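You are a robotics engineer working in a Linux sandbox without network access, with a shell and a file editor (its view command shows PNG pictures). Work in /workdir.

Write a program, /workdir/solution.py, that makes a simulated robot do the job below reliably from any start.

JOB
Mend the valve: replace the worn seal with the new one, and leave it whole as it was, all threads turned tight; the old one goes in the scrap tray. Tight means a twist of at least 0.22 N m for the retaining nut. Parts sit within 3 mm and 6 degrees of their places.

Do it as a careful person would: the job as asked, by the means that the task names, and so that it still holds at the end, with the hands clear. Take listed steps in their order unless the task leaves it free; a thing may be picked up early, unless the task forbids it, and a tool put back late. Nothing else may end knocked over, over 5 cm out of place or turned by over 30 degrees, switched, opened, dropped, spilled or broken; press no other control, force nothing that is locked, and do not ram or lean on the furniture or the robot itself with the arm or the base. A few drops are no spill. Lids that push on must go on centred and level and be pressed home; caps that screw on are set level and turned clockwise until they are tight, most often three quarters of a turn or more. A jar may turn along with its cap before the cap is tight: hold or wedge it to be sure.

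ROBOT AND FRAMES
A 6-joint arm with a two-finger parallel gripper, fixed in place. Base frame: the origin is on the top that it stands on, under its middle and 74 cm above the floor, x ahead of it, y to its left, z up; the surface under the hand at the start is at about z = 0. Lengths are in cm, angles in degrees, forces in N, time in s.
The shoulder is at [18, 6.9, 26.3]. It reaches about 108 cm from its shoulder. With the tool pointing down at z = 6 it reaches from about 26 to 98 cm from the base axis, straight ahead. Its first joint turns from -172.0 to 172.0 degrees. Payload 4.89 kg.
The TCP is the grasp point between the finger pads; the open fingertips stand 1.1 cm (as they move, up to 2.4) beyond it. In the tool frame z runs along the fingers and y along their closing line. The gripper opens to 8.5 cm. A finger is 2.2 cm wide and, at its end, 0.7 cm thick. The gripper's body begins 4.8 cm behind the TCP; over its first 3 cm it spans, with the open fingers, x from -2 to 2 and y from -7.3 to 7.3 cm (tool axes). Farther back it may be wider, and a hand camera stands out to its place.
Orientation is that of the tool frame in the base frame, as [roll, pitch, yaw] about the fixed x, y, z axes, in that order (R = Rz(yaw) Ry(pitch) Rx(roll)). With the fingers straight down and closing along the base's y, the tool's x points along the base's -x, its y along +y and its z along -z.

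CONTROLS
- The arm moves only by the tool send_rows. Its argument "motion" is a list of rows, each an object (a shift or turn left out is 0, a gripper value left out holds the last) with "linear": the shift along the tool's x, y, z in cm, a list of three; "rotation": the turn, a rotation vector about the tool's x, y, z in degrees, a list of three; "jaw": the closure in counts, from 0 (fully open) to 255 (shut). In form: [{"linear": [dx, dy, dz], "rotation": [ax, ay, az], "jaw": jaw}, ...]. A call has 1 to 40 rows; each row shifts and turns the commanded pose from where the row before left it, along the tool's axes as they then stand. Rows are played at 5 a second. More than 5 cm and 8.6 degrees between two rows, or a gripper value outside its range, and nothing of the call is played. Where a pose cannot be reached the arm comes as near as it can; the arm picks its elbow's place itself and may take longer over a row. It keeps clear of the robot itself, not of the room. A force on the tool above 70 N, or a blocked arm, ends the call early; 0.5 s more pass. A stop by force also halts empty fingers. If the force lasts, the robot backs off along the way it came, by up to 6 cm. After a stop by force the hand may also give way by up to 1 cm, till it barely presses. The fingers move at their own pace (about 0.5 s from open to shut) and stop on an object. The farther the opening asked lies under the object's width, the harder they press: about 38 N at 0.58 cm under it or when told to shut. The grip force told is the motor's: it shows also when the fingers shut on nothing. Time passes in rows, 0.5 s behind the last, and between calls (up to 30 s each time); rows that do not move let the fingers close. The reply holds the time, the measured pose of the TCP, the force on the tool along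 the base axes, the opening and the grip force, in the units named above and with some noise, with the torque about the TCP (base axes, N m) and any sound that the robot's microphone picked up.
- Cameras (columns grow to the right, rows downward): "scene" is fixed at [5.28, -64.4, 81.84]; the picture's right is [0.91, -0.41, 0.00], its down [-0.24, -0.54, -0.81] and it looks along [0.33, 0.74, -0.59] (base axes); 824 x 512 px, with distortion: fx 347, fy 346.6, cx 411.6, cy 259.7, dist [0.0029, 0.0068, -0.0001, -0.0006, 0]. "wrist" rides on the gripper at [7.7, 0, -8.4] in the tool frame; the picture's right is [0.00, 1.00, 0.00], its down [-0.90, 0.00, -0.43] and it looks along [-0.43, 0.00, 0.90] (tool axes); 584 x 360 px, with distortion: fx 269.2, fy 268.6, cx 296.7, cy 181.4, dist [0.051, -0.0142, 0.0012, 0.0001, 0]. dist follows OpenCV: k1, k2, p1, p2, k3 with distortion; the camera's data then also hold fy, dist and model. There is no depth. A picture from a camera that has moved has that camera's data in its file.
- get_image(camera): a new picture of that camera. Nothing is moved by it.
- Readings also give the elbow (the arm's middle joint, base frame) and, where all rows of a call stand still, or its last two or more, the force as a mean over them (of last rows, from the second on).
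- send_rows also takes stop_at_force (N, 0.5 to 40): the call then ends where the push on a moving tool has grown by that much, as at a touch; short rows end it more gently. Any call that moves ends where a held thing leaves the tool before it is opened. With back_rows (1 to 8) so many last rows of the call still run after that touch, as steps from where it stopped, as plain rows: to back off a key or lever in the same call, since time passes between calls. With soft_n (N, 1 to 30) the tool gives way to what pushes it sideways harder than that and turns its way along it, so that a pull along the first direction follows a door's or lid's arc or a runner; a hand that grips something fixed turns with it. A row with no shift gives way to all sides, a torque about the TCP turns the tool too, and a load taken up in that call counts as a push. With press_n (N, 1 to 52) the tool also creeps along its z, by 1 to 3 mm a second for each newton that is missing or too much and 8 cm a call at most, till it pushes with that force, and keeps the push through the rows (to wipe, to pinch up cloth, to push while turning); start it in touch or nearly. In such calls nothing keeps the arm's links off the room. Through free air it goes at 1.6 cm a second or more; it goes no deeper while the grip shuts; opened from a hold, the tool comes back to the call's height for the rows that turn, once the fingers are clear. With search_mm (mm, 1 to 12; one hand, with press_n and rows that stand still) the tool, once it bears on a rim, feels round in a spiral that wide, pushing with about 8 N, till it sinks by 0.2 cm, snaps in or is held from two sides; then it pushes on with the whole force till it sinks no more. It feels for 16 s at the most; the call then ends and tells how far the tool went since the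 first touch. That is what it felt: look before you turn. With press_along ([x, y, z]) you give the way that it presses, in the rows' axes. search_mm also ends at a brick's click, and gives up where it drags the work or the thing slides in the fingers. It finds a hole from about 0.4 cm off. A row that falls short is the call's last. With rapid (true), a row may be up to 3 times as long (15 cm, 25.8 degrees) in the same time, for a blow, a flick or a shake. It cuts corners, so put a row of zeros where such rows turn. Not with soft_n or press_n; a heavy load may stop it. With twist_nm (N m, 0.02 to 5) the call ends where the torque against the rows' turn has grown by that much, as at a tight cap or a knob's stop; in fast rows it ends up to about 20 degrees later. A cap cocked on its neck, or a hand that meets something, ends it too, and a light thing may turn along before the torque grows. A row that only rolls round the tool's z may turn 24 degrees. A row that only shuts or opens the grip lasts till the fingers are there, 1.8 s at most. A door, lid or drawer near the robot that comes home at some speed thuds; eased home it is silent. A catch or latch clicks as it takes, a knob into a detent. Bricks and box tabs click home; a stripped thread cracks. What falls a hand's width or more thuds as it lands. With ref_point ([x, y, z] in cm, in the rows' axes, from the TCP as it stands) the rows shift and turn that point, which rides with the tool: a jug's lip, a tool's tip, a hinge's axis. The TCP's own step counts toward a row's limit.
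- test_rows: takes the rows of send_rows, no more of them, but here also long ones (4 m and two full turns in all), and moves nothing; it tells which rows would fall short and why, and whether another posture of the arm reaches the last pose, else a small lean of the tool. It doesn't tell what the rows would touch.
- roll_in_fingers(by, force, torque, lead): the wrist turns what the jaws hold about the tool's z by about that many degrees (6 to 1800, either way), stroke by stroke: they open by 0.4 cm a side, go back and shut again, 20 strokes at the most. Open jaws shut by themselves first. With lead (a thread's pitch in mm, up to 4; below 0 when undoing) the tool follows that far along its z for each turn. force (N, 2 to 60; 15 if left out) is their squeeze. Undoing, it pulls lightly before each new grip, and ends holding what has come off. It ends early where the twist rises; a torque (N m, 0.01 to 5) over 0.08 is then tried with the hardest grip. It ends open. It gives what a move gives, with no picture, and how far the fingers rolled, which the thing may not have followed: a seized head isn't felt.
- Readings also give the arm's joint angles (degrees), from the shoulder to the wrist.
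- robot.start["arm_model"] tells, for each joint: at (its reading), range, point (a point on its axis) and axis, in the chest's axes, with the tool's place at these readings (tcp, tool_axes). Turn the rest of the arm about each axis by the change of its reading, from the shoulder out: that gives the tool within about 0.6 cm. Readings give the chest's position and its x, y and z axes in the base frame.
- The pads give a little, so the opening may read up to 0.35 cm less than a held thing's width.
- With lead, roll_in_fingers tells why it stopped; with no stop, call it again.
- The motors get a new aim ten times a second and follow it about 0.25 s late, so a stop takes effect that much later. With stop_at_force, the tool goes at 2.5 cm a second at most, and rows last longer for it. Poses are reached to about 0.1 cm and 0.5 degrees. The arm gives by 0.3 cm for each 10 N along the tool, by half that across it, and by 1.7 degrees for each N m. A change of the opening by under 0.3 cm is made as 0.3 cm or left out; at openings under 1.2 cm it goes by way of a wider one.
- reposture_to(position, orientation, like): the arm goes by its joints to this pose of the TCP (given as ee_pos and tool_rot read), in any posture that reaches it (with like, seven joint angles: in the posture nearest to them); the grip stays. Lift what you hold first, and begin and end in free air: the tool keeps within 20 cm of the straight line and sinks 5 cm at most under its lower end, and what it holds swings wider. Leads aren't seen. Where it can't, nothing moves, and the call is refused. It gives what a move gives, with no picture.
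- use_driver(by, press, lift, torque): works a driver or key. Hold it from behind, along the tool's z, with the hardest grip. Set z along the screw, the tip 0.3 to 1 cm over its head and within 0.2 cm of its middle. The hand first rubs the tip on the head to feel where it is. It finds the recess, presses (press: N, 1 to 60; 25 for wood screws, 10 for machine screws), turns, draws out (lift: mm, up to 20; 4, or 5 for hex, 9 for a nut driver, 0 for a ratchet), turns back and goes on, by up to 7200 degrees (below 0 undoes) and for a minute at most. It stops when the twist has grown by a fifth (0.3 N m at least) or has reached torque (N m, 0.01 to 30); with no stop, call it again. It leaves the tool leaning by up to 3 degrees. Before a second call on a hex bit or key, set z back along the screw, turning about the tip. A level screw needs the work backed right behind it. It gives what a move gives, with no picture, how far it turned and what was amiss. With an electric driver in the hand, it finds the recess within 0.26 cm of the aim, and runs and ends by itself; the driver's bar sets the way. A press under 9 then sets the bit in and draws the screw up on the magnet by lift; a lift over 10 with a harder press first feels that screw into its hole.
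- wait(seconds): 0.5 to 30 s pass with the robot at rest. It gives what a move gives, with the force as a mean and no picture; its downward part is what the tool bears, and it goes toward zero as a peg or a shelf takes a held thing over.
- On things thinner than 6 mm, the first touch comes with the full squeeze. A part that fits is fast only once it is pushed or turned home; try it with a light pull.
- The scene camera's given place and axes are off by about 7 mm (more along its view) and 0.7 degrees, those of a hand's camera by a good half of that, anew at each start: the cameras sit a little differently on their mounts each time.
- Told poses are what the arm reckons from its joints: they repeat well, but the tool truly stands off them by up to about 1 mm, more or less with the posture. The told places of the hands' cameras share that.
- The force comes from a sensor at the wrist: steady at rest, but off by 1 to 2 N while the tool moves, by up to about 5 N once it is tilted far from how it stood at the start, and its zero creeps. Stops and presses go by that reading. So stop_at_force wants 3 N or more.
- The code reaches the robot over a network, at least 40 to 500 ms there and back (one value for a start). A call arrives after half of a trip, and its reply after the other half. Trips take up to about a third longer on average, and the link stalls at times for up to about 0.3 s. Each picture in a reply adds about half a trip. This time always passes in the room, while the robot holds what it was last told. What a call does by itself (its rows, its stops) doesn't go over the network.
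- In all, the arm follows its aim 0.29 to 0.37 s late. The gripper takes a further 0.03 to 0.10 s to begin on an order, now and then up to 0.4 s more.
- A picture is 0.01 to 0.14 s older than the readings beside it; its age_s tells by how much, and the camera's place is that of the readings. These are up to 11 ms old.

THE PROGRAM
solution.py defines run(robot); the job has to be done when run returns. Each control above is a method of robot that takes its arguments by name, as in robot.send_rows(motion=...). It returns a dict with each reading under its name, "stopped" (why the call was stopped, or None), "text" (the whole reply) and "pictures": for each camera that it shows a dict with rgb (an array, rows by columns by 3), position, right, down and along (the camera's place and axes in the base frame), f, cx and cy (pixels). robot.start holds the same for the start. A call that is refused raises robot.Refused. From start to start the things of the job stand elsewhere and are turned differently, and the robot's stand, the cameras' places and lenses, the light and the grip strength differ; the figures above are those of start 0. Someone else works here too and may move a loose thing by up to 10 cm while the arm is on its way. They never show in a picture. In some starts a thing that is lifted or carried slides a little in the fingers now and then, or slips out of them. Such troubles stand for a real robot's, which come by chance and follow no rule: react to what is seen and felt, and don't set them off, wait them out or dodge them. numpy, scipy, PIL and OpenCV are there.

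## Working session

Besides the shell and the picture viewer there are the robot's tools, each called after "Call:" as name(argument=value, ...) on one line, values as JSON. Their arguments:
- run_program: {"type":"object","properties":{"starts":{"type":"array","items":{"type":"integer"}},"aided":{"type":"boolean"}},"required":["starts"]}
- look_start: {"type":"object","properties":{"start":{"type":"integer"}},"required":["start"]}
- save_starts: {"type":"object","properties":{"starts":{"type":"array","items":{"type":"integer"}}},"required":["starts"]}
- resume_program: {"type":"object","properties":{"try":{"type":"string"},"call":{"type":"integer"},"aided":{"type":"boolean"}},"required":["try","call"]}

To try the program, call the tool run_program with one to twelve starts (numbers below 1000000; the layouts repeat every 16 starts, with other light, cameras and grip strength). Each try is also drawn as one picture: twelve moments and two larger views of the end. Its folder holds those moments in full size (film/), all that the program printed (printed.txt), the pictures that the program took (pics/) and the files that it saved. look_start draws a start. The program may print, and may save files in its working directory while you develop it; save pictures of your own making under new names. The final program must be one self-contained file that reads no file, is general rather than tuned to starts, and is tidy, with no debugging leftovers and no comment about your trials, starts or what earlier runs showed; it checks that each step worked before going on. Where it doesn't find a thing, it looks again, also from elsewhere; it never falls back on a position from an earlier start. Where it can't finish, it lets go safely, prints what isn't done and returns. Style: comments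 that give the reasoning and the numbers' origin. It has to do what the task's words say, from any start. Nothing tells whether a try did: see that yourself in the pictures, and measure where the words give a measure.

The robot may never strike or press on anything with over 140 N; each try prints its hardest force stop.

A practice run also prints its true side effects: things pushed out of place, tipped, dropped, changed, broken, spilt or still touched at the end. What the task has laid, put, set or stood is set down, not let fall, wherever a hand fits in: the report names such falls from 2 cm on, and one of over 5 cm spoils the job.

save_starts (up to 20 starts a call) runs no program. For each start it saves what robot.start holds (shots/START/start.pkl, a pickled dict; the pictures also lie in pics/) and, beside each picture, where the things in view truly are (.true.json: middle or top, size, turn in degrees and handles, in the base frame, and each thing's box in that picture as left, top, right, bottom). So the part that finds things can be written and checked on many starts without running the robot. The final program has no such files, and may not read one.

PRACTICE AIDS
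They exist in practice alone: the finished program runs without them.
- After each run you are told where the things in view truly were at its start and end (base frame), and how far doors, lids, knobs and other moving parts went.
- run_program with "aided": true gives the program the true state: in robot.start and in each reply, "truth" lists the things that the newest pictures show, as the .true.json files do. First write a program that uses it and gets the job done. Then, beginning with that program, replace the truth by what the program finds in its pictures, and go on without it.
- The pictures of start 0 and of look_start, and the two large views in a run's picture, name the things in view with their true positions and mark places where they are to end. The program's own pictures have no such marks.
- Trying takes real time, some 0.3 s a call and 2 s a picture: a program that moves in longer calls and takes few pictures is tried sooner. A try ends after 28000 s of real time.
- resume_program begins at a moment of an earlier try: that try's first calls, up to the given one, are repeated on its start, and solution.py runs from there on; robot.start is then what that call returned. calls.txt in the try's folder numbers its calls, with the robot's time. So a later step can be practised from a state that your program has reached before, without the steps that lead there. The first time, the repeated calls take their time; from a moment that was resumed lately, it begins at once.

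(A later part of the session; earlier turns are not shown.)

```bash
cd /workdir && ls && wc -l main.py && sed -n 1,420p main.py
```

```text
aided.py
body.py
btn.png
cal.pkl
cal0.py
crops.py
data.py
dev.py
drop.py
ds.py
e1.py
e10.py
e11.py
e12.py
e2.py
e3.py
e4.py
e5.py
e6.py
e7.py
e8.py
e9.py
ed.py
geo.py
hold.pkl
last.sh
lib0.py
log.txt
m4.npy
main.py
main_v1.py
main_v2.py
main_v3.py
main_v4.py
main_v5.py
main_v6.py
main_v7.py
mk.sh
off.py
pics
pr.py
rep.py
rep2.py
runs
sheet.py
shots
side.py
solution.py
start0
t1.py
t10.py
t11.py
t12.py
t13.py
t14.py
t15.py
t16.py
t17.py
t18.py
t19.py
t2.py
t20.py
t21.py
t22.py
t23.py
t24.py
t25.py
t26.py
t27.py
t28.py
t29.py
t3.py
t30.py
t31.py
t32.py
t33.py
t34.py
t35.py
t36.py
t37.py
t4.py
t5.py
t6.py
t7.py
t8.py
t9.py
tmp.png
up.py
v
vis.py
1664 main.py
"""Replaces the worn seal of a flush valve.

The valve is a stem on a bolted plate. From below it carries the seal, the piston, the float, the retaining nut
and the flush button. The robot takes these off from the top, parks them on bare table, lays the worn seal in the
scrap tray and builds the valve up again on the new seal.

All things are found by laying their outlines on the edges in the wrist camera's pictures. Lengths are in cm,
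angles in degrees, forces in N; the table is at z = 0.
"""
from contextlib import suppress
from dataclasses import dataclass
from functools import partial
from itertools import product

import cv2
import numpy as np
from scipy.ndimage import map_coordinates
from scipy.spatial import ConvexHull
from scipy.spatial.transform import Rotation


class Mishap(Exception):
    """A step went wrong in a way that a fresh attempt may mend."""


class Lost(Mishap):
    """The part has got away."""


class OutOfReach(Mishap):
    """The arm has no way to the place."""


class GiveUp(Exception):
    """The job cannot go on."""


# ---------------------------------------------------------------- geometry

UP = np.array([0.0, 0.0, 1.0])


def heading(degrees):
    """Level unit vector(s) at that angle from the base's x axis."""
    a = np.radians(degrees)
    return np.stack([np.cos(a), np.sin(a), np.zeros_like(a)], -1)


def azimuth(vector):
    return np.degrees(np.arctan2(vector[1], vector[0]))


def wrap(degrees):
    return (degrees + 180) % 360 - 180


def level(points):
    return np.asarray(points, float) * [1, 1, 0]


def apart(a, b):
    """Level distance."""
    return np.linalg.norm(level(a - b), axis=-1)


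def circle(radius, z, count=16):
    return radius * heading(np.arange(count) * 360.0 / count) + z * UP


def grid(middle, half, step):
    """Points of a level square, as a list."""
    line = np.arange(-half, half + step / 2, step)
    x, y = np.meshgrid(line, line)
    return level(middle) + np.stack([x.ravel(), y.ravel(), np.zeros(x.size)], -1)


def turn(vector):
    """Rotation matrix of a rotation vector."""
    return Rotation.from_rotvec(vector, degrees=True).as_matrix()


def tool_axes(yaw, tilt):
    """The fingers close level, and point down but for a tilt toward `yaw`; the camera is on the side behind."""
    return turn(yaw * UP) @ np.diag([-1.0, 1.0, -1.0]) @ turn([0, -tilt, 0])


@dataclass
class Pose:
    """A frame: its origin and its axes as columns. A part's origin is the middle of its foot."""
    origin: np.ndarray
    axes: np.ndarray

    @property
    def lean(self):
        return np.degrees(np.arccos(np.clip(self.axes[2, 2], -1, 1)))

    @property
    def stands(self):
        """Whether it is upright on the bare table, as far as a fit can tell."""
        return self.lean < 8 and self.origin[2] < 0.25

    def outward(self, points):
        return self.origin + points @ self.axes.T

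    def inward(self, points):
        return (points - self.origin) @ np.linalg.inv(self.axes).T

    def carries(self, other):
        return Pose(self.outward(other.origin), self.axes @ other.axes)

    def sees(self, other):
        return Pose(self.inward(other.origin), np.linalg.inv(self.axes) @ other.axes)


def leaning(lean, toward):
    """The rotation that leans the vertical over toward a heading."""
    return turn(lean * heading(toward + 90))


def upright(origin, yaw=0.0):
    return Pose(np.array(origin, float), turn(yaw * UP))


# ---------------------------------------------------------------- shapes

class Turned:
    """A solid of revolution. Its profile lists (radius, height) from the bore at its foot outward, up and in.

    `creases` numbers the corners that show even within the outline, as those between chrome faces do.
    """

    def __init__(self, *profile, creases=()):
        self.profile = np.array(profile, float)
        self.creases = creases
        self.radius, self.height = self.profile.max(0)
        self.middle = self.height / 2 * UP

    def lift(self, lean):
        """The height of its middle over the ground that it rests on at that lean."""
        a = np.radians(lean)
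        return ((self.profile - self.middle[1:]) @ [abs(np.sin(a)), -np.cos(a)]).max()

    def lowest(self, pose):
        return pose.outward(self.middle)[2] - self.lift(pose.lean)

    def posed(self, middle, axes):
        return Pose(middle - axes @ self.middle, axes)

    def radius_at(self, z):
        radii, heights = self.profile[1:-1].T
        return np.interp(z, heights, radii, left=0, right=0)

    def wall_points(self):
        """Points in the wall: seen from any side, they fall inside the outline."""
        return np.vstack([circle(0.5 * (self.radius_at(z) + 1.2), z, 12) for z in np.array([0.2, 0.6, 0.9]) * self.height])

    def facets(self):
        """The middles of small patches all over its outside, and their normals, each as long as its patch is large."""
        out, step = heading(np.arange(0, 360, 10)), np.radians(10)
        middles, faces = (self.profile[1:] + self.profile[:-1]) / 2, np.diff(self.profile, axis=0)
        return (np.vstack([r * out + z * UP for r, z in middles]),
                np.vstack([r * step * (dz * out - dr * UP) for (r, _), (dr, dz) in zip(middles, faces)]))

    def hides(self, points, eye):
        """Which points have the solid between them and the eye."""
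        rays = eye - points
        rays /= np.linalg.norm(rays, axis=1, keepdims=True)
        probes = points[:, None] + np.geomspace(0.3, 25, 24)[:, None] * rays[:, None]
        return (np.hypot(probes[..., 0], probes[..., 1]) < self.radius_at(probes[..., 2]) - 0.06).any(1)

    def edges(self, eye):
        """Points and tangents of the outline as the eye sees it, and of the rims of the bore."""
        angles = np.arange(0, 360, 7.5)
        out, along = heading(angles), heading(angles + 90)
        corners = self.profile
        faces = np.roll(corners, -1, 0) - corners
        normals = faces[:, ::-1] * [1, -1]
        facing = normals[:, :1] * (out @ eye - corners[:, :1]) + normals[:, 1:] * (eye[2] - corners[:, 1:]) > 0
        points, tangents = [], []
        for i, (r, z) in enumerate(corners):
            # A rim is outline where one of its two faces is turned to the eye and the other away.
            seen = facing[0] if i == 0 else facing[i - 1] if i == len(corners) - 1 else facing[i] != facing[i - 1]
            if i in self.creases:
                seen = facing[i] | facing[i - 1]
            points.append((r * out + z * UP)[seen])
            tangents.append(along[seen])
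            # A wall is outline where its normal is square to the line of sight.
            if faces[i, 1] > 0.35:
                cosine = (r - normals[i, 1] * (eye[2] - z) / normals[i, 0]) / max(np.hypot(*eye[:2]), 1e-6)
                for side in (-1, 1) if abs(cosine) < 1 else ():
                    limb = heading(azimuth(eye) + side * np.degrees(np.arccos(cosine)))
                    wall = faces[i, 0] * limb + faces[i, 1] * UP
                    count = int(np.ceil(np.linalg.norm(wall) / 0.35))
                    points.append(r * limb + z * UP + (np.arange(count)[:, None] + 0.5) / count * wall)
                    tangents.append(np.tile(wall, (count, 1)))
        points, tangents = np.vstack(points), np.vstack(tangents)
        seen = ~self.hides(points, eye)
        return points[seen], tangents[seen]


class Square:
    """The straight stretches of a level square rim, and the solid that stands in its middle, if any."""

    def __init__(self, half, z, core=None):
        self.core = core
        stretch = np.linspace(-0.75, 0.75, 16)[:, None] * half
        sides = (0, 90, 180, 270)
        self.points = np.vstack([half * heading(side) + stretch * heading(side + 90) + z * UP for side in sides])
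        self.tangents = np.repeat([heading(side + 90) for side in sides], len(stretch), 0)

    def edges(self, eye):
        if self.core is None:
            return self.points, self.tangents
        seen = ~self.core.hides(self.points, eye)
        points, tangents = self.core.edges(eye)
        return np.vstack([self.points[seen], points]), np.vstack([self.tangents[seen], tangents])


@dataclass(eq=False)
class Part:
    name: str
    shape: Turned
    colour: str
    seat: float    # height of its foot in the whole valve
    width: float   # where the fingers take it
    tilt: float    # of the hand that takes it
    rise: float    # of the TCP over its foot
    back: float    # of the TCP behind its axis
    support: float   # the least share of its outline that has to show; less for black rubber and chrome
    on_stem: float   # the same on the stem, which hides some of the outline and by itself matches some

    def grasp(self, foot, yaw):
        """The TCP's place for taking the part where it stands upright."""
        return foot + self.rise * UP - self.back * heading(yaw)


# The sizes are the parts' own, measured in pictures. Button and nut sit at the top of the stem and are taken from
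# above. The others are taken with the hand tilted by 45 degrees and a little behind the axis: so the stem passes
# the gripper's body by 1.3 cm, and the camera stays off the table. A seal is taken by its hub, above the flange.
SEAL = Turned((1.12, 0), (2.85, 0.03), (2.86, 0.42), (1.77, 0.42), (1.77, 1.6), (1.12, 1.6))
WORN_SEAL = Part('worn seal', SEAL, 'black', 5.0, 3.6, 45, 3.0, 0.83, 0.5, 0.35)
NEW_SEAL = Part('new seal', SEAL, 'red', 5.0, 3.6, 45, 3.0, 0.83, 0.55, 0.35)
PISTON = Part('piston', Turned((1.14, 0), (2.9, 0), (2.9, 0.5), (2.72, 0.5), (2.7, 4.3), (2.1, 5.2), (1.14, 5.2)),
              'plain', 6.6, 5.4, 45, 3.4, 0.4, 0.64, 0.35)
FLOAT = Part('float', Turned((1.14, 0), (2.6, 0), (2.9, 0.3), (2.9, 3.2), (2.5, 3.6), (1.14, 3.6)),
             'blue', 11.8, 5.8, 45, 2.4, 0.4, 0.7, 0.38)
NUT = Part('retaining nut', Turned((1.15, 0), (2.38, 0), (2.4, 1.5), (1.6, 2.66), (1.15, 2.66)),
           'plain', 15.4, 4.8, 0, 2.5, 0, 0.7, 0.5)
BUTTON = Part('flush button', Turned((0.63, 0), (1.15, 0), (1.85, 0.75), (2.0, 1.3), (2.2, 1.35), (2.2, 2.0), (1.9, 2.5),
                                     (1.88, 2.5), creases=(1, 2, 5)),
              'plain', 18.8, 4.4, 0, 2.9, 0, 0.52, 0.38)

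# The whole valve over its plate: gasket, seat and piston, float, nut, stem, button.
STACK = Turned((0.1, 0.8), (4.36, 0.8), (4.36, 0.9), (2.7, 0.9), (2.7, 11.85), (2.9, 12.2), (2.9, 15.0), (2.4, 15.4),
               (2.4, 17.1), (1.6, 18.15), (1.1, 18.15), (1.1, 18.8), (1.6, 18.8), (1.9, 19.7), (2.2, 20.0),
               (2.2, 20.9), (1.87, 21.3), (1.85, 21.3))
VALVE = Square(7.02, 0.68, STACK)
TRAY = Square(5.5, 2.2)
TRAY_FLOOR = 0.4
STEM_TOP = 20.05    # the end of the pin that takes the button
THREAD_TOP = 18.0   # from here up the stem narrows to that pin, which leads a bore on from 0.5 cm off

# ---------------------------------------------------------------- pictures

# `red` and `blue` are the logarithms of R/G and B/G less those of the table, which takes out the camera's colour
# cast and all shading; `light` is the logarithm of the brightness over that of the surroundings. In (red, blue),
# grey things are near (-0.1, 0.2), the float (-0.6, 0.55), the new seal (0.9, 0.05) and the tray (0.3, -0.45).
# A sheen or strong light takes up to half off these three.
COLOURS = {
    'table': lambda red, blue, light: (np.hypot(red, blue) < 0.09) & (light > -0.7),
    'grey': lambda red, blue, light: (blue - 0.5 * red > 0.12) & (blue - red < 0.6) & (red < 0.1),
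    'blue': lambda red, blue, light: (blue - red > 0.5) & (red < -0.2),
    'red': lambda red, blue, light: (red > 0.32) & (blue > -0.2),
    'orange': lambda red, blue, light: (red > 0.11) & (red < 0.5) & (blue < -0.06),
    'black': lambda red, blue, light: (light < -0.5) & (np.hypot(red, blue) < 0.4),
    # White, grey or chrome, which mirrors whatever is over it: anything but table or a strong colour.
    'plain': lambda red, blue, light: ((np.hypot(red, blue) > 0.09) | (abs(light) > 0.35)) & (abs(blue - red) < 0.6),
}

# The wrist camera in the tool's frame, as the robot's description gives it.
WRIST_CAMERA = Pose(np.array([7.7, 0, -8.4]), np.array([[0, 1, 0], [-0.904, 0, -0.427], [-0.427, 0, 0.904]]).T)


def finger_reach(opening):
    """How far the fingertips stand beyond the TCP: they swing forward as they close."""
    return np.interp(opening, [0, 3.6, 5.8, 8.5], [2.4, 2.27, 1.9, 1.1])


class Camera:
    """What is learnt about a camera: how it sits off its told pose (cm, degrees), and the table's tint in it."""

    def __init__(self):
        self.mount = np.zeros(6)
        self.tint = np.array([0.06, -0.19])


class View:
    """One picture. Given the gripper's opening, it is the wrist camera's, and the fingers are masked out."""

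    def __init__(self, picture, camera, opening=None):
        self.camera = camera
        u, _, vt = np.linalg.svd(np.array([picture[key] for key in ('right', 'down', 'along')], float).T)
        self.told = Pose(np.array(picture['position'], float), u @ vt)
        self.focal = np.array([picture['f'], picture.get('fy', picture['f'])])
        self.centre = np.array([picture['cx'], picture['cy']])
        self.dist = picture.get('dist', [0] * 5)

        rgb = cv2.GaussianBlur(np.asarray(picture['rgb'], np.float32), (0, 0), 0.8)
        r, g, b = cv2.split(rgb)
        # Brightness counts less than colour, so that shadows make weak edges.
        self.contrast = np.dstack([0.2 * (r + g + b), r - g, b - g])
        r, g, b = cv2.split(np.log(cv2.GaussianBlur(rgb, (0, 0), 0.8) + 6))
        self.tint = np.dstack([r - g, b - g])
        light = (r + g + b) / 3
        self.light = light - cv2.medianBlur((light * 40).astype(np.uint8), 75) / np.float32(40)
        self.unmasked = np.ones(light.shape, np.uint8)
        if opening is not None:
            self.mask_fingers(opening)

    def mask_fingers(self, opening):
        tip, half = finger_reach(opening), opening / 2
        pad = [(x, half + y, z) for x in (-1.25, 1.25) for y in (-0.15, 1.0) for z in (tip + 0.2, tip - 4)]
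        link = [(x, half + y, z) for x in (-2, 2) for y, z in ((0.4, tip - 3.5), (1.8, tip - 2), (-0.5, -5), (5, -5.5))]
        for corners in (pad, link):
            for side in (1, -1):
                pixels, _ = self.project(self.told.outward(WRIST_CAMERA.inward(np.array(corners) * [1, side, 1])))
                cv2.fillConvexPoly(self.unmasked, cv2.convexHull(pixels.round().astype(np.int32)), 0)

    def eye(self, mount=None):
        mount = self.camera.mount if mount is None else mount
        return self.told.carries(Pose(mount[:3], turn(mount[3:])))

    def project(self, points, mount=None):
        """The points' pixels (OpenCV's lens model), and which of them are in sight."""
        own = self.eye(mount).inward(points)
        x, y = (np.clip(own[..., k] / np.maximum(own[..., 2], 0.1), -1.6, 1.6) for k in (0, 1))
        k1, k2, p1, p2, k3 = self.dist
        rr = x * x + y * y
        scale = 1 + rr * (k1 + rr * (k2 + rr * k3))
        pixels = self.centre + self.focal * np.stack([x * scale + 2 * p1 * x * y + p2 * (rr + 2 * x * x),
                                                      y * scale + 2 * p2 * x * y + p1 * (rr + 2 * y * y)], -1)
        inside = (own[..., 2] > 1) & (pixels > 3).all(-1) & (pixels < np.array(self.light.shape[::-1]) - 4).all(-1)
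        return pixels, inside & (self.pick(self.unmasked, pixels) > 0)

    @staticmethod
    def pick(image, pixels):
        columns = np.clip(pixels[..., 0].round().astype(int), 0, image.shape[1] - 1)
        rows = np.clip(pixels[..., 1].round().astype(int), 0, image.shape[0] - 1)
        return image[rows, columns]

    def shows(self, colour, points, table=None):
        """Which points show the colour, and which are in sight at all."""
        pixels, seen = self.project(points)
        tint = self.pick(self.tint, pixels) - (self.camera.tint if table is None else table)
        return COLOURS[colour](tint[..., 0], tint[..., 1], self.pick(self.light, pixels)) & seen, seen

    def share(self, colour, points, table=None):
        """The share of each set of points that shows the colour; less, if much of the set is out of sight."""
        matches, seen = self.shows(colour, points, table)
        return matches.sum(-1) / np.maximum(seen.sum(-1), 0.6 * seen.shape[-1])

    def tint_at(self, points):
        return np.median(self.pick(self.tint, self.project(points)[0]), axis=-2)

    def outline(self, shape, pose):
        """The shape's edge points in its own frame, their pixels, the normals there, and which are in sight."""
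        points, tangents = shape.edges(pose.inward(self.eye().origin))
        pixels, seen = self.project(pose.outward(points))
        along = self.project(pose.outward(points + 0.01 * tangents))[0] - pixels
        along /= np.maximum(np.linalg.norm(along, axis=1, keepdims=True), 1e-9)
        return points, pixels, along[:, ::-1] * [1, -1], seen

    def sharpness(self, shape, pose, shifts):
        """How sharp the outline is in the picture (0 to 1), for each shift of the pose."""
        points, _, normals, _ = self.outline(shape, pose)
        pixels, seen = self.project(pose.outward(points) + shifts[:, None])
        change = self.pick(self.contrast, pixels + 1.5 * normals) - self.pick(self.contrast, pixels - 1.5 * normals)
        sharp = np.minimum(np.linalg.norm(change, axis=-1) / 20, 1) * seen
        return sharp.sum(1) / np.maximum(seen.sum(1), 0.6 * len(points))

    def news(self, earlier, colour, points):
        """Which points show the colour and have changed since an earlier view from here, and which are in sight."""
        now, before = (view.pick(view.contrast, view.project(points)[0]) for view in (self, earlier))
        matches, seen = self.shows(colour, points)
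        return matches & (np.linalg.norm(now - before, axis=-1) > 10), seen

    def find_edges(self, pixels, normals, reach):
        """Looks across each expected edge, `reach` pixels to either side, for a sharp and near change of colour.

        Returns its strength (0 for none, up to 1) and its pixel. Grain makes changes of up to 4 levels.
        """
        steps = np.arange(-reach - 1.5, reach + 1.51, 0.5)
        line = pixels[:, None] + steps[:, None] * normals[:, None]
        band = line[:, :, None] + np.array([[-1], [0], [1]]) * (normals[:, ::-1] * [1, -1])[:, None, None]
        colours = np.stack([map_coordinates(channel, [band[..., 1], band[..., 0]], order=1, mode='nearest').mean(2)
                            for channel in np.moveaxis(self.contrast, -1, 0)], -1)
        change = np.linalg.norm(colours[:, 4:] - colours[:, :-4], axis=-1)
        before, here, after, steps = change[:, :-2], change[:, 1:-1], change[:, 2:], steps[3:-3]
        peak = (here > before) & (here >= after) & (here > 4) & (self.pick(self.unmasked, line[:, 3:-3]) > 0)
        merit = peak * np.minimum(here, 30) * np.exp(-0.7 * (steps / reach) ** 2)
        best = np.arange(len(pixels)), merit.argmax(1)
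        before, here, after = before[best], here[best], after[best]
        offsets = steps[best[1]] + 0.25 * (after - before) / np.maximum(2 * here - before - after, 1e-6)
        return peak[best] * np.minimum(here / 15, 1), pixels + offsets[:, None] * normals


def best_shift(views, shape, pose, shifts):
    """Of the shifts of the pose, the one with the sharpest outline: that sharpness and the new pose."""
    sharp = np.mean([view.sharpness(shape, pose, shifts) for view in views], 0)
    return sharp.max(), Pose(pose.origin + shifts[sharp.argmax()], pose.axes)


def freedom(shift=(0, 0, 0), rotation=(0, 0, 0), mount=(0,) * 6):
    """One way in which a fit may change things, as large as that change is likely to be."""
    return np.concatenate([shift, rotation, mount]).astype(float)


SLIDE = [freedom(shift=(1, 0, 0)), freedom(shift=(0, 1, 0))]
SWIVEL = [freedom(rotation=10 * UP)]
MOUNT = [freedom(mount=0.3 * unit) for unit in np.eye(6)]   # about 0.3 cm and 0.3 degrees, by the description
```

```bash
cd /workdir && sed -n 420,860p main.py
```

```text
MOUNT = [freedom(mount=0.3 * unit) for unit in np.eye(6)]   # about 0.3 cm and 0.3 degrees, by the description


def fit(views, shape, start, freedoms, reaches, pivot=0.0):
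    """Lays the shape's outline on the edges in the views, in rounds of shrinking reach (pixels).

    The shape turns about the point at height `pivot` on its axis. With MOUNT among the freedoms, the camera's mount
    is corrected too. Returns the support, the share of the outline that lies on a clear edge, and the pose.
    """
    camera, freedoms = views[0].camera, np.array(freedoms)
    first_mount, amounts = camera.mount, np.zeros(len(freedoms))

    def state(amounts):
        change = amounts @ freedoms
        axes = turn(change[3:6]) @ start.axes
        return Pose(start.origin + change[:3] + pivot * (start.axes - axes)[:, 2], axes), first_mount + change[6:]

    def misses(amounts, matches):
        pose, mount = state(amounts)
        return np.concatenate([((view.project(pose.outward(points), mount)[0] - pixels) * normals).sum(1)
                               for view, points, pixels, normals in matches])

    for reach in reaches:
        pose, camera.mount = state(amounts)
        matches, strengths, in_sight = [], [], 0
        for view in views:
            points, pixels, normals, seen = view.outline(shape, pose)
            strength, pixels = view.find_edges(pixels, normals, reach)
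            found = seen & (strength > 0)
            matches.append((view, points[found], pixels[found], normals[found]))
            strengths.append(strength[found])
            in_sight += seen.sum()
        miss = misses(amounts, matches)
        slopes = np.stack([misses(amounts + 0.01 * unit, matches) - miss for unit in np.eye(len(amounts))], 1) / 0.01
        step = np.zeros(len(amounts))
        for _ in range(6):
            # Cauchy weights keep stray edges out; neighbouring points err alike, so four of them count as one.
            weighted = 0.25 * slopes.T / (1 + ((miss + slopes @ step) / max(0.6, reach / 4)) ** 2)
            step = -np.linalg.solve(weighted @ slopes + np.eye(len(amounts)), weighted @ miss + amounts)
        amounts = amounts + step
    pose, camera.mount = state(amounts)
    return np.concatenate(strengths) @ np.exp(-0.5 * misses(amounts, matches) ** 2) / max(in_sight, 30), pose


def best_of(results):
    return max(results, key=lambda result: result[0], default=(0, None))


def best_few(results, count):
    return [pose for _, pose in sorted(results, key=lambda result: -result[0])[:count]]


def peaks(places, scores, count, floor, spacing):
    """The places with the best scores over the floor, no two of them closer than the spacing."""
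    scores, found = np.array(scores, float), []
    while len(found) < count and len(scores) and scores.max() > floor:
        found.append(places[scores.argmax()])
        scores[apart(places, found[-1]) < spacing] = -np.inf
    return found


def blobs(view, colour, places, inner, outer, count):
    """Places where the inner points show the colour and the outer ones do not."""
    places = places[view.shows(colour, places + inner[0])[0] | view.shows(colour, places + inner[len(inner) // 2])[0]]
    scores = view.share(colour, places[:, None] + inner) - view.share(colour, places[:, None] + outer)
    return peaks(places, scores, count, 0.15, 0.7 * np.hypot(*outer[0, :2]))


ROUND_PLATE = circle(11, 0, 24)   # just outside the corners of the valve's plate


def valve_guesses(view, middle, half):
    """Places where a blue ring stands over a grey plate on evenly tinted ground."""
    places = grid(middle, half, 0.7)
    blue = view.share('blue', places[:, None] + circle(2.6, FLOAT.seat + 2.4, 12))
    places, blue = places[blue > 0.2, None], blue[blue > 0.2]
    if not len(places):
        return []
    table = view.tint_at(places + ROUND_PLATE)[:, None]
    scores = blue * view.share('grey', places + circle(6, 0.7), table) * view.share('table', places + ROUND_PLATE, table)
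    return peaks(places[:, 0], scores, 5, 0.1, 6)


def fit_square(view, shape, place):
    starts = [best_shift([view], shape, upright(place, yaw), grid(0 * UP, 2, 0.2)) for yaw in range(0, 90, 5)]
    return best_of(fit([view], shape, start, SLIDE + SWIVEL, (5, 3, 2)) for start in best_few(starts, 3))


def spot_valve(views, middle, half):
    """The valve's pose, or None. Blue bins and the arm's own blue caps match no more than 0.4 of its outline."""
    support, pose = best_of(fit_square(view, VALVE, place) for view in views for place in valve_guesses(view, middle, half))
    return pose if support > 0.5 else None


def spot_tray(view, middle, half):
    """The pose of the scrap tray, or None. The leaflet's prints and wooden things have no such rim."""
    inner = np.vstack([circle(2.5, 1), circle(4.5, 1)])
    support, pose = best_of(fit_square(view, TRAY, place)
                            for place in blobs(view, 'orange', grid(middle, half, 0.7), inner, circle(9, 1), 2))
    if support > 0.45 and view.share('orange', pose.origin + circle(4.3, 1)) > 0.6:
        return pose
    return None


def spot_part(view, part, places):
    """The support and pose of the best match for the part at the places on the table."""
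    shape, results = part.shape, []
    inner = np.vstack([circle(1.6, 0.7 * shape.height, 12), circle(2.2, 0.6 * shape.height, 12)])
    for place in blobs(view, part.colour, places, inner, circle(4.5, 0.5 * shape.height), 6):
        _, start = best_shift([view], shape, upright(place), grid(0 * UP, 1.4, 0.2))
        support, pose = fit([view], shape, start, SLIDE, (4, 2.5, 2))
        if coloured([view], part, pose) > 0.55:
            results.append((support, pose))
    return best_of(results)


def coloured(views, part, pose):
    return np.mean([view.share(part.colour, pose.outward(part.shape.wall_points())) for view in views])


def fit_on_stem(views, part, valve):
    """The support and pose of the best match for the part anywhere from its seat up the stem, level or cocked."""
    shape, results = part.shape, []
    rise = [freedom(shift=0.3 * UP)]
    cock = [way for axis in heading([0, 90]) for way in (freedom(shift=0.2 * axis), freedom(rotation=10 * axis))]
    for z in np.arange(part.seat, STEM_TOP + 0.5, 1.0):
        _, start = best_shift(views, shape, upright(valve + z * UP), np.outer(np.arange(-5, 6) / 10, UP))
        # Chance matches come with more freedom, and far up the stem against the leaflet's prints; these count less.
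        for freedoms, reaches, handicap in ((rise, (3, 2), 0), (rise + cock, (6, 5, 4, 3, 2), 0.15)):
            support, pose = fit(views, shape, start, freedoms, reaches, shape.height / 2)
            results.append((support - handicap - 0.1 * (pose.origin[2] > part.seat + 1.6), pose))
    # Under a warm lamp a plain part this high up can have the very tint of the table.
    return best_of(result for result in results if part.colour == 'plain' or coloured(views, part, result[1]) > 0.5)


def fit_on_rim(views, place):
    """The support and pose of the button near the place, if it rests on its rim.

    Most of its chrome then mirrors the table and has no outline. What shows is the grey patch that mirrors upward.
    """
    shape, shifts, results = BUTTON.shape, grid(0 * UP, 2, 0.2)[:, None], []
    middle = place + shape.radius * UP
    points, normals = shape.facets()

    def match(view, pose):
        sight = (middle - view.eye().origin) @ pose.axes / np.linalg.norm(middle - view.eye().origin)
        areas = (-normals @ sight).clip(0)
        mirrored = sight + 2 * normals * (areas / (normals ** 2).sum(1))[:, None]
        areas *= mirrored @ pose.axes[2] > 0
        grey, _ = view.shows('grey', pose.outward(points[areas > 0]) + shifts)
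        return 2 * np.average(grey, 1, areas[areas > 0]) - 1 - view.share('grey', middle + circle(3, 0) + shifts)

    for toward in range(0, 360, 10):
        pose = shape.posed(middle, leaning(90, toward))
        scores = np.mean([match(view, pose) for view in views], 0)
        results.append((scores.max(), Pose(pose.origin + shifts[scores.argmax(), 0], pose.axes)))
    return best_of(results)


def right_way_up(views, pose):
    """Whether the button shows the face that the pose says. Only its foot has a dark socket; the outlines are alike."""
    def light(view, radius):
        ring = pose.outward(circle(radius, BUTTON.shape.height * (pose.lean < 90)))
        return np.median(view.pick(view.light, view.project(ring)[0]))
    return (np.median([light(view, 0.95) - light(view, 0.3) for view in views]) > 0.3) == (pose.lean > 90)


def fit_fallen(views, part, place, grounds):
    """The support and pose of the part near the place, resting in any way on ground at one of these heights."""
    shape, results = part.shape, [fit_on_rim(views, place)] if part is BUTTON else []
    shifts = np.vstack([grid(0 * UP, 2, 0.2) + ground * UP for ground in grounds])
    for lean in (0, 20, 45, 90, 135, 160, 180):
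        flat = lean % 180 == 0
        starts = [best_shift(views, shape, shape.posed(place + shape.lift(lean) * UP, leaning(lean, toward)), shifts)
                  for toward in ([0] if flat else range(0, 360, 15))]
        for start in best_few(starts, 3):
            tumble = [] if flat else [freedom(rotation=10 * axis) for axis in start.axes.T[:2]]
            support, pose = fit(views, shape, start, SLIDE + [freedom(shift=0.2 * UP)] + tumble,
                                (4, 3, 2) if flat else (6, 4, 3, 2, 2), shape.height / 2)
            if part is BUTTON and abs(pose.lean - 90) > 60 and not right_way_up(views, pose):
                continue
            # A fit that is free to tumble always matches a little better, so lying flat gets a lead.
            if coloured(views, part, pose) > 0.5 and -0.35 < shape.lowest(pose) < max(grounds) + 0.35:
                results.append((support + 0.03 * flat, pose))
    return best_of(results)


# ---------------------------------------------------------------- the arm

TRAVEL_HEIGHT = 28   # the fingers, and what they hold, pass 3 cm over the whole valve
SHUT = 0.0           # an opening that gives the hardest grip
REST = {'linear': [0, 0, 0]}


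def approach(yaw, tilt):
    """The offset from which the hand comes to the stem: from above, and 5 cm from behind if it is tilted."""
    return 3 * UP - 5 * np.sign(tilt) * heading(yaw) if abs(tilt) > 10 else 7.5 * UP


@dataclass
class Hold:
    """A part in the fingers."""
    part: Part
    pose: Pose          # in the tool's frame
    width: float        # of the part between the fingers
    lean: float = 0.0   # toward the hand's yaw, at which it is to be set down

    @property
    def tilt(self):
        """The tilt of the hand that gives the part that lean."""
        x, _, z = self.pose.axes[:, 2]
        return wrap(np.degrees(np.arctan2(-x, -z)) - self.lean)

    def tcp(self, place, yaw):
        """The TCP's place when the part rests on that place."""
        shape = self.part.shape
        return place + shape.lift(self.lean) * UP - tool_axes(yaw, self.tilt) @ self.pose.outward(shape.middle)


def rightings(part, pose):
    """The ways to take a fallen part so that it can be set down nearer to upright: (cost, TCP, yaw, tilt, hold).

    The fingers close square to its axis, and it turns about their closing line as the hand's tilt changes. Over the
    table that tilt ranges from -65 degrees to 47, where the camera is lowest, so a part on its top needs two goes.
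    """
    # The leans to set it down at, with their costs. By their shapes, the rigid parts rock upright from 49 degrees
    # or less and a seal from 79; on its edge it does not stay. The worn seal may lie either way up.
    rigid = {0: 0, 15: 1, 30: 2, 90: 6, 180: 14}
    goals = {WORN_SEAL: {0: 0, 180: 0}, NEW_SEAL: {0: 0, 70: 6, 180: 14}, BUTTON: {70: 3, **rigid}}.get(part, rigid)
    shape, axis = part.shape, pose.axes[:, 2]
    middle = pose.outward(shape.middle)
    yaws = [yaw for yaw in azimuth(axis) + np.arange(0, 360, 15) if abs(axis @ heading(yaw + 90)) < 0.2]
    for yaw, tilt in product(yaws, (-45, -30, 0, 30, 45)):
        lean = np.degrees(np.arctan2(axis @ heading(yaw), axis[2]))
        within = [(cost, side * goal) for goal, cost in goals.items() for side in (1, -1)
                  if -66 < wrap(tilt + lean - side * goal) < 47]
        if not within:
            continue
        cost, goal = min(within)
        by_hub = shape is SEAL and goal == 0
        width = 2 * shape.radius if shape is SEAL and not by_hub else part.width
        # The pads' last 2 cm take it at its middle, or as much higher as keeps their corners off the ground, both
        # now and when it is set down, and off a seal's flange.
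        offset = np.zeros(3)
        for resting, room in ((lean, 0.25), (goal, 0.6 if by_hub else 0.25)):
            up, a = leaning(lean - resting, yaw) @ UP, np.radians(tilt + lean - resting)
            offset += up * max(0, np.cos(a) + 1.1 * abs(np.sin(a)) + room - shape.lift(resting) - offset @ up)
        axes = tool_axes(yaw, tilt)
        tool = Pose(middle + offset - (finger_reach(width) - 1) * axes[:, 2], axes)
        yield cost, tool.origin, yaw, tilt, Hold(part, tool.sees(shape.posed(middle, leaning(lean, yaw))), width, goal)


class Arm:
    """Moves in terms of the TCP's place, the hand's yaw and its tilt, always from the pose last measured."""

    def __init__(self, robot):
        self.robot = robot
        self.reply = robot.start
        self.first_joint = level(robot.start['arm_model']['point'][0])
        self.camera = Camera()
        self.obstacle = self.first_joint   # the valve, once it is found

    @property
    def tool(self):
        axes = Rotation.from_euler('xyz', self.reply['tool_rot'], degrees=True).as_matrix()
        return Pose(np.array(self.reply['ee_pos'], float), axes)

    @property
    def at(self):
        return self.tool.origin

    @property
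    def yaw(self):
        # The last joint turns less than half a turn either way from the arm's own bearing.
        bearing = self.bearing(self.at)
        return bearing + wrap(azimuth(self.tool.axes[:, 1]) - 90 - bearing)

    @property
    def tilt(self):
        along = self.tool.axes[:, 2]
        return np.degrees(np.arctan2(along @ heading(self.yaw), -along[2]))

    @property
    def opening(self):
        return self.reply['grip_width']

    @property
    def force(self):
        """The upward force on the tool."""
        return self.reply.get('mean force', self.reply['contact_force'])[2]

    def bearing(self, place):
        return azimuth(place - self.first_joint)

    def radius(self, place):
        return apart(place, self.first_joint)

    def polar(self, radius, bearing, z):
        return self.first_joint + radius * heading(bearing) + z * UP

    def stations(self, way, step, angle):
        """Even steps through the (place, yaw, tilt) of the way. They swing round the first joint, clear of the robot."""
        last = np.array([self.radius(self.at), self.bearing(self.at), self.at[2], self.yaw, self.tilt])
        for place, yaw, tilt in way:
            goal = np.array([self.radius(place), self.bearing(place), place[2], yaw, tilt])
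            change = goal - last
            length = np.linalg.norm([change[0], np.radians(change[1]) * max(goal[0], last[0]), change[2]])
            count = int(max(length / step, np.hypot(*change[3:]) / angle)) + 1
            for k in range(1, count + 1):
                between = last + change * k / count
                yield self.polar(*between[:3]), *between[3:]
            last = goal

    def rows(self, way, step, angle):
        poses = [self.tool] + [Pose(place, tool_axes(yaw, tilt)) for place, yaw, tilt in self.stations(way, step, angle)]
        return [{'linear': row.origin.tolist(), 'rotation': Rotation.from_matrix(row.axes).as_rotvec(degrees=True).tolist()}
                for row in map(Pose.sees, poses, poses[1:])]

    def can_reach(self, way):
        return 'every row is in reach' in self.robot.test_rows(motion=self.rows(way, 12, 30)[:40])['text']

    def play(self, rows, **stops):
        """Returns whether a force or a twist ended the rows early."""
        for first in range(0, len(rows), 40):
            self.reply = self.robot.send_rows(motion=rows[first:first + 40], **stops)
            if 'left the tool' in (self.reply['stopped'] or ''):
                raise Lost('it slipped out of the fingers')
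            if self.reply['stopped']:
                return True
        return False

    def follow(self, way, step=3.0, **stops):
        """Goes along a way that should be free, and comes to rest for a sharp picture."""
        # Rows count from the commanded pose. After a stop that is not the measured one, which takes a second go.
        for stretch in (way, way[-1:]):
            if self.play(self.rows(stretch, step, 7) + [REST], **stops):
                raise Mishap('the hand met something')
            if np.linalg.norm(self.at - way[-1][0]) < 0.6:
                return
        raise Mishap('the arm fell short')

    def go(self, place, step=3.0, **stops):
        self.follow([(place, self.yaw, self.tilt)], step, **stops)

    def way_to(self, place, yaw, tilt, nearest, wide):
        """Up, across and down.

        Near the base the raised arm would meet the robot's body; there it rises outward, to the `nearest` radius.
        The wide way turns the hand far enough out for the wrist to clear the upper arm.
        """
        def over(point):
            outward = self.polar(max(self.radius(point), nearest), self.bearing(point), 0)
            return (outward if apart(outward, self.obstacle) > 16 else level(point)) + max(point[2], TRAVEL_HEIGHT) * UP

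        way = [(over(self.at), self.yaw, self.tilt), (over(place), yaw, tilt), (place, yaw, tilt)]
        if wide:
            far = self.polar(60, self.bearing(place), TRAVEL_HEIGHT + 8)
            way[1:1] = [(far, self.yaw + self.bearing(place) - self.bearing(self.at), self.tilt), (far, yaw, tilt)]
        return way

    def reachable_way(self, place, yaw, tilt, onward=()):
        """A way to the place from whose end the `onward` places are in reach as well, or None."""
        radii = (0, 44) if min(self.radius(self.at), self.radius(place)) < 44 else (0,)
        ways = (self.way_to(place, yaw, tilt, nearest, wide) for nearest in radii for wide in (False, True))
        return next((way for way in ways if self.can_reach(way + [(point, yaw, tilt) for point in onward])), None)

    def travel(self, place, yaw, tilt):
        way = self.reachable_way(place, yaw, tilt)
        if way is None:
            raise OutOfReach('the arm cannot get there')
        self.follow(way)

    def shift(self, rise, step, **stops):
        """Straight up or down from the commanded pose, in touch or not. Returns whether a force stopped it."""
        count = int(abs(rise) / step) + 1
        return self.play([{'linear': (self.tool.axes.T @ UP * rise / count).tolist()}] * count + [REST] * 2, **stops)

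    def jaws(self, opening):
        """The opening falls evenly from 8.52 cm at count 0 to nothing at 255."""
        count = int(np.clip(round(255 * (1 - opening / 8.52)), 0, 255))
        self.reply = self.robot.send_rows(motion=[{'jaw': count}, REST, REST])

    def roll(self, **how):
        self.reply = self.robot.roll_in_fingers(**how)
        return self.reply['stopped'] or ''

    def look(self):
        return View(self.robot.get_image(camera='wrist')['pictures']['wrist'], self.camera, self.opening)

    def balls(self, place, yaw, tilt, opening):
        """Fingers, gripper, camera, wrist and forearm as balls: their middles and radii."""
        half = opening / 2
        fingers = [(0, half + 0.4, finger_reach(opening) - 0.8, 1.1), (0, half + 0.7, -1.5, 1.2),
                   (0, half + 1.8, -4, 1.7), (0, 4.5, -6.3, 2.6)]
        balls = np.array(fingers + [(x, -y, z, r) for x, y, z, r in fingers] + [
            (0, 0, -8, 3.5), (0, 0, -13, 4.2), (0, 0, -18, 4.2), (0, 0, -24.2, 5),
            (8.2, 0, -9.7, 1.9), (5, 0, -11, 2), (-4, 0, -10, 2.2)])
        tool = Pose(place, tool_axes(yaw, tilt))
        # By the arm's model the wrist is 24.2 cm behind the TCP and 13.4 cm left of the first joint's plane; the
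        # next joint lies 10 cm nearer the base, square to the tool, and the forearm ends 12.7 cm right of that.
        wrist = tool.outward(-24.2 * UP)
        left = heading(self.bearing(wrist) + 90 - np.degrees(np.arcsin(min(13.4 / self.radius(wrist), 1))))
        link = np.cross(left, tool.axes[:, 2])
        joint = wrist + 10 * link / max(np.linalg.norm(link), 1e-6)
        end = joint - 12.7 * left
        # Forearm (39.2 cm) and upper arm (42.5 cm) make a triangle with the line to the shoulder, 26.3 cm up.
        back = self.first_joint + 26.3 * UP - end
        span = np.linalg.norm(back)
        rise = np.degrees(np.arccos(np.clip((39.2 ** 2 + span ** 2 - 42.5 ** 2) / (2 * 39.2 * span), -1, 1)))
        forearm = end + np.outer([0, 7, 14, 21], turn(rise * left) @ back / span)
        return np.vstack([tool.outward(balls[:, :3]), joint, forearm]), np.append(balls[:, 3], [5, 5, 4.5, 4.5, 4.5])


# ---------------------------------------------------------------- the table

class Table:
    """What is known of the work place."""

    def __init__(self, valve, views):
        self.valve = valve
        self.views = list(views)
        self.tray = None
        self.loose = {}   # the pose in which each part off the valve was last seen or left
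        self.taken = []   # places that turned out to be no good for parking
        ground = grid(valve, 50, 2.0)
        self.edges = ConvexHull(ground[self.empty(ground[:, None] + circle(3, 0, 8)).all(1), :2]).equations

    def empty(self, points):
        """A point is in free air, or on bare table, if any of the first views shows table through it."""
        return np.any([view.shows('table', points)[0] for view in self.views], 0)

    def inset(self, points):
        """How far the points are inside the nearest edge."""
        return -(points[..., :2] @ self.edges[:, :2].T + self.edges[:, 2]).max(-1)

    def beyond_edge(self, points):
        """No table shows through such points, but nothing stands there either."""
        return self.inset(points) < 0

    def inland(self, place):
        """The place, or the nearest to it that leaves the hand room from the table's edges: a wall may be there."""
```

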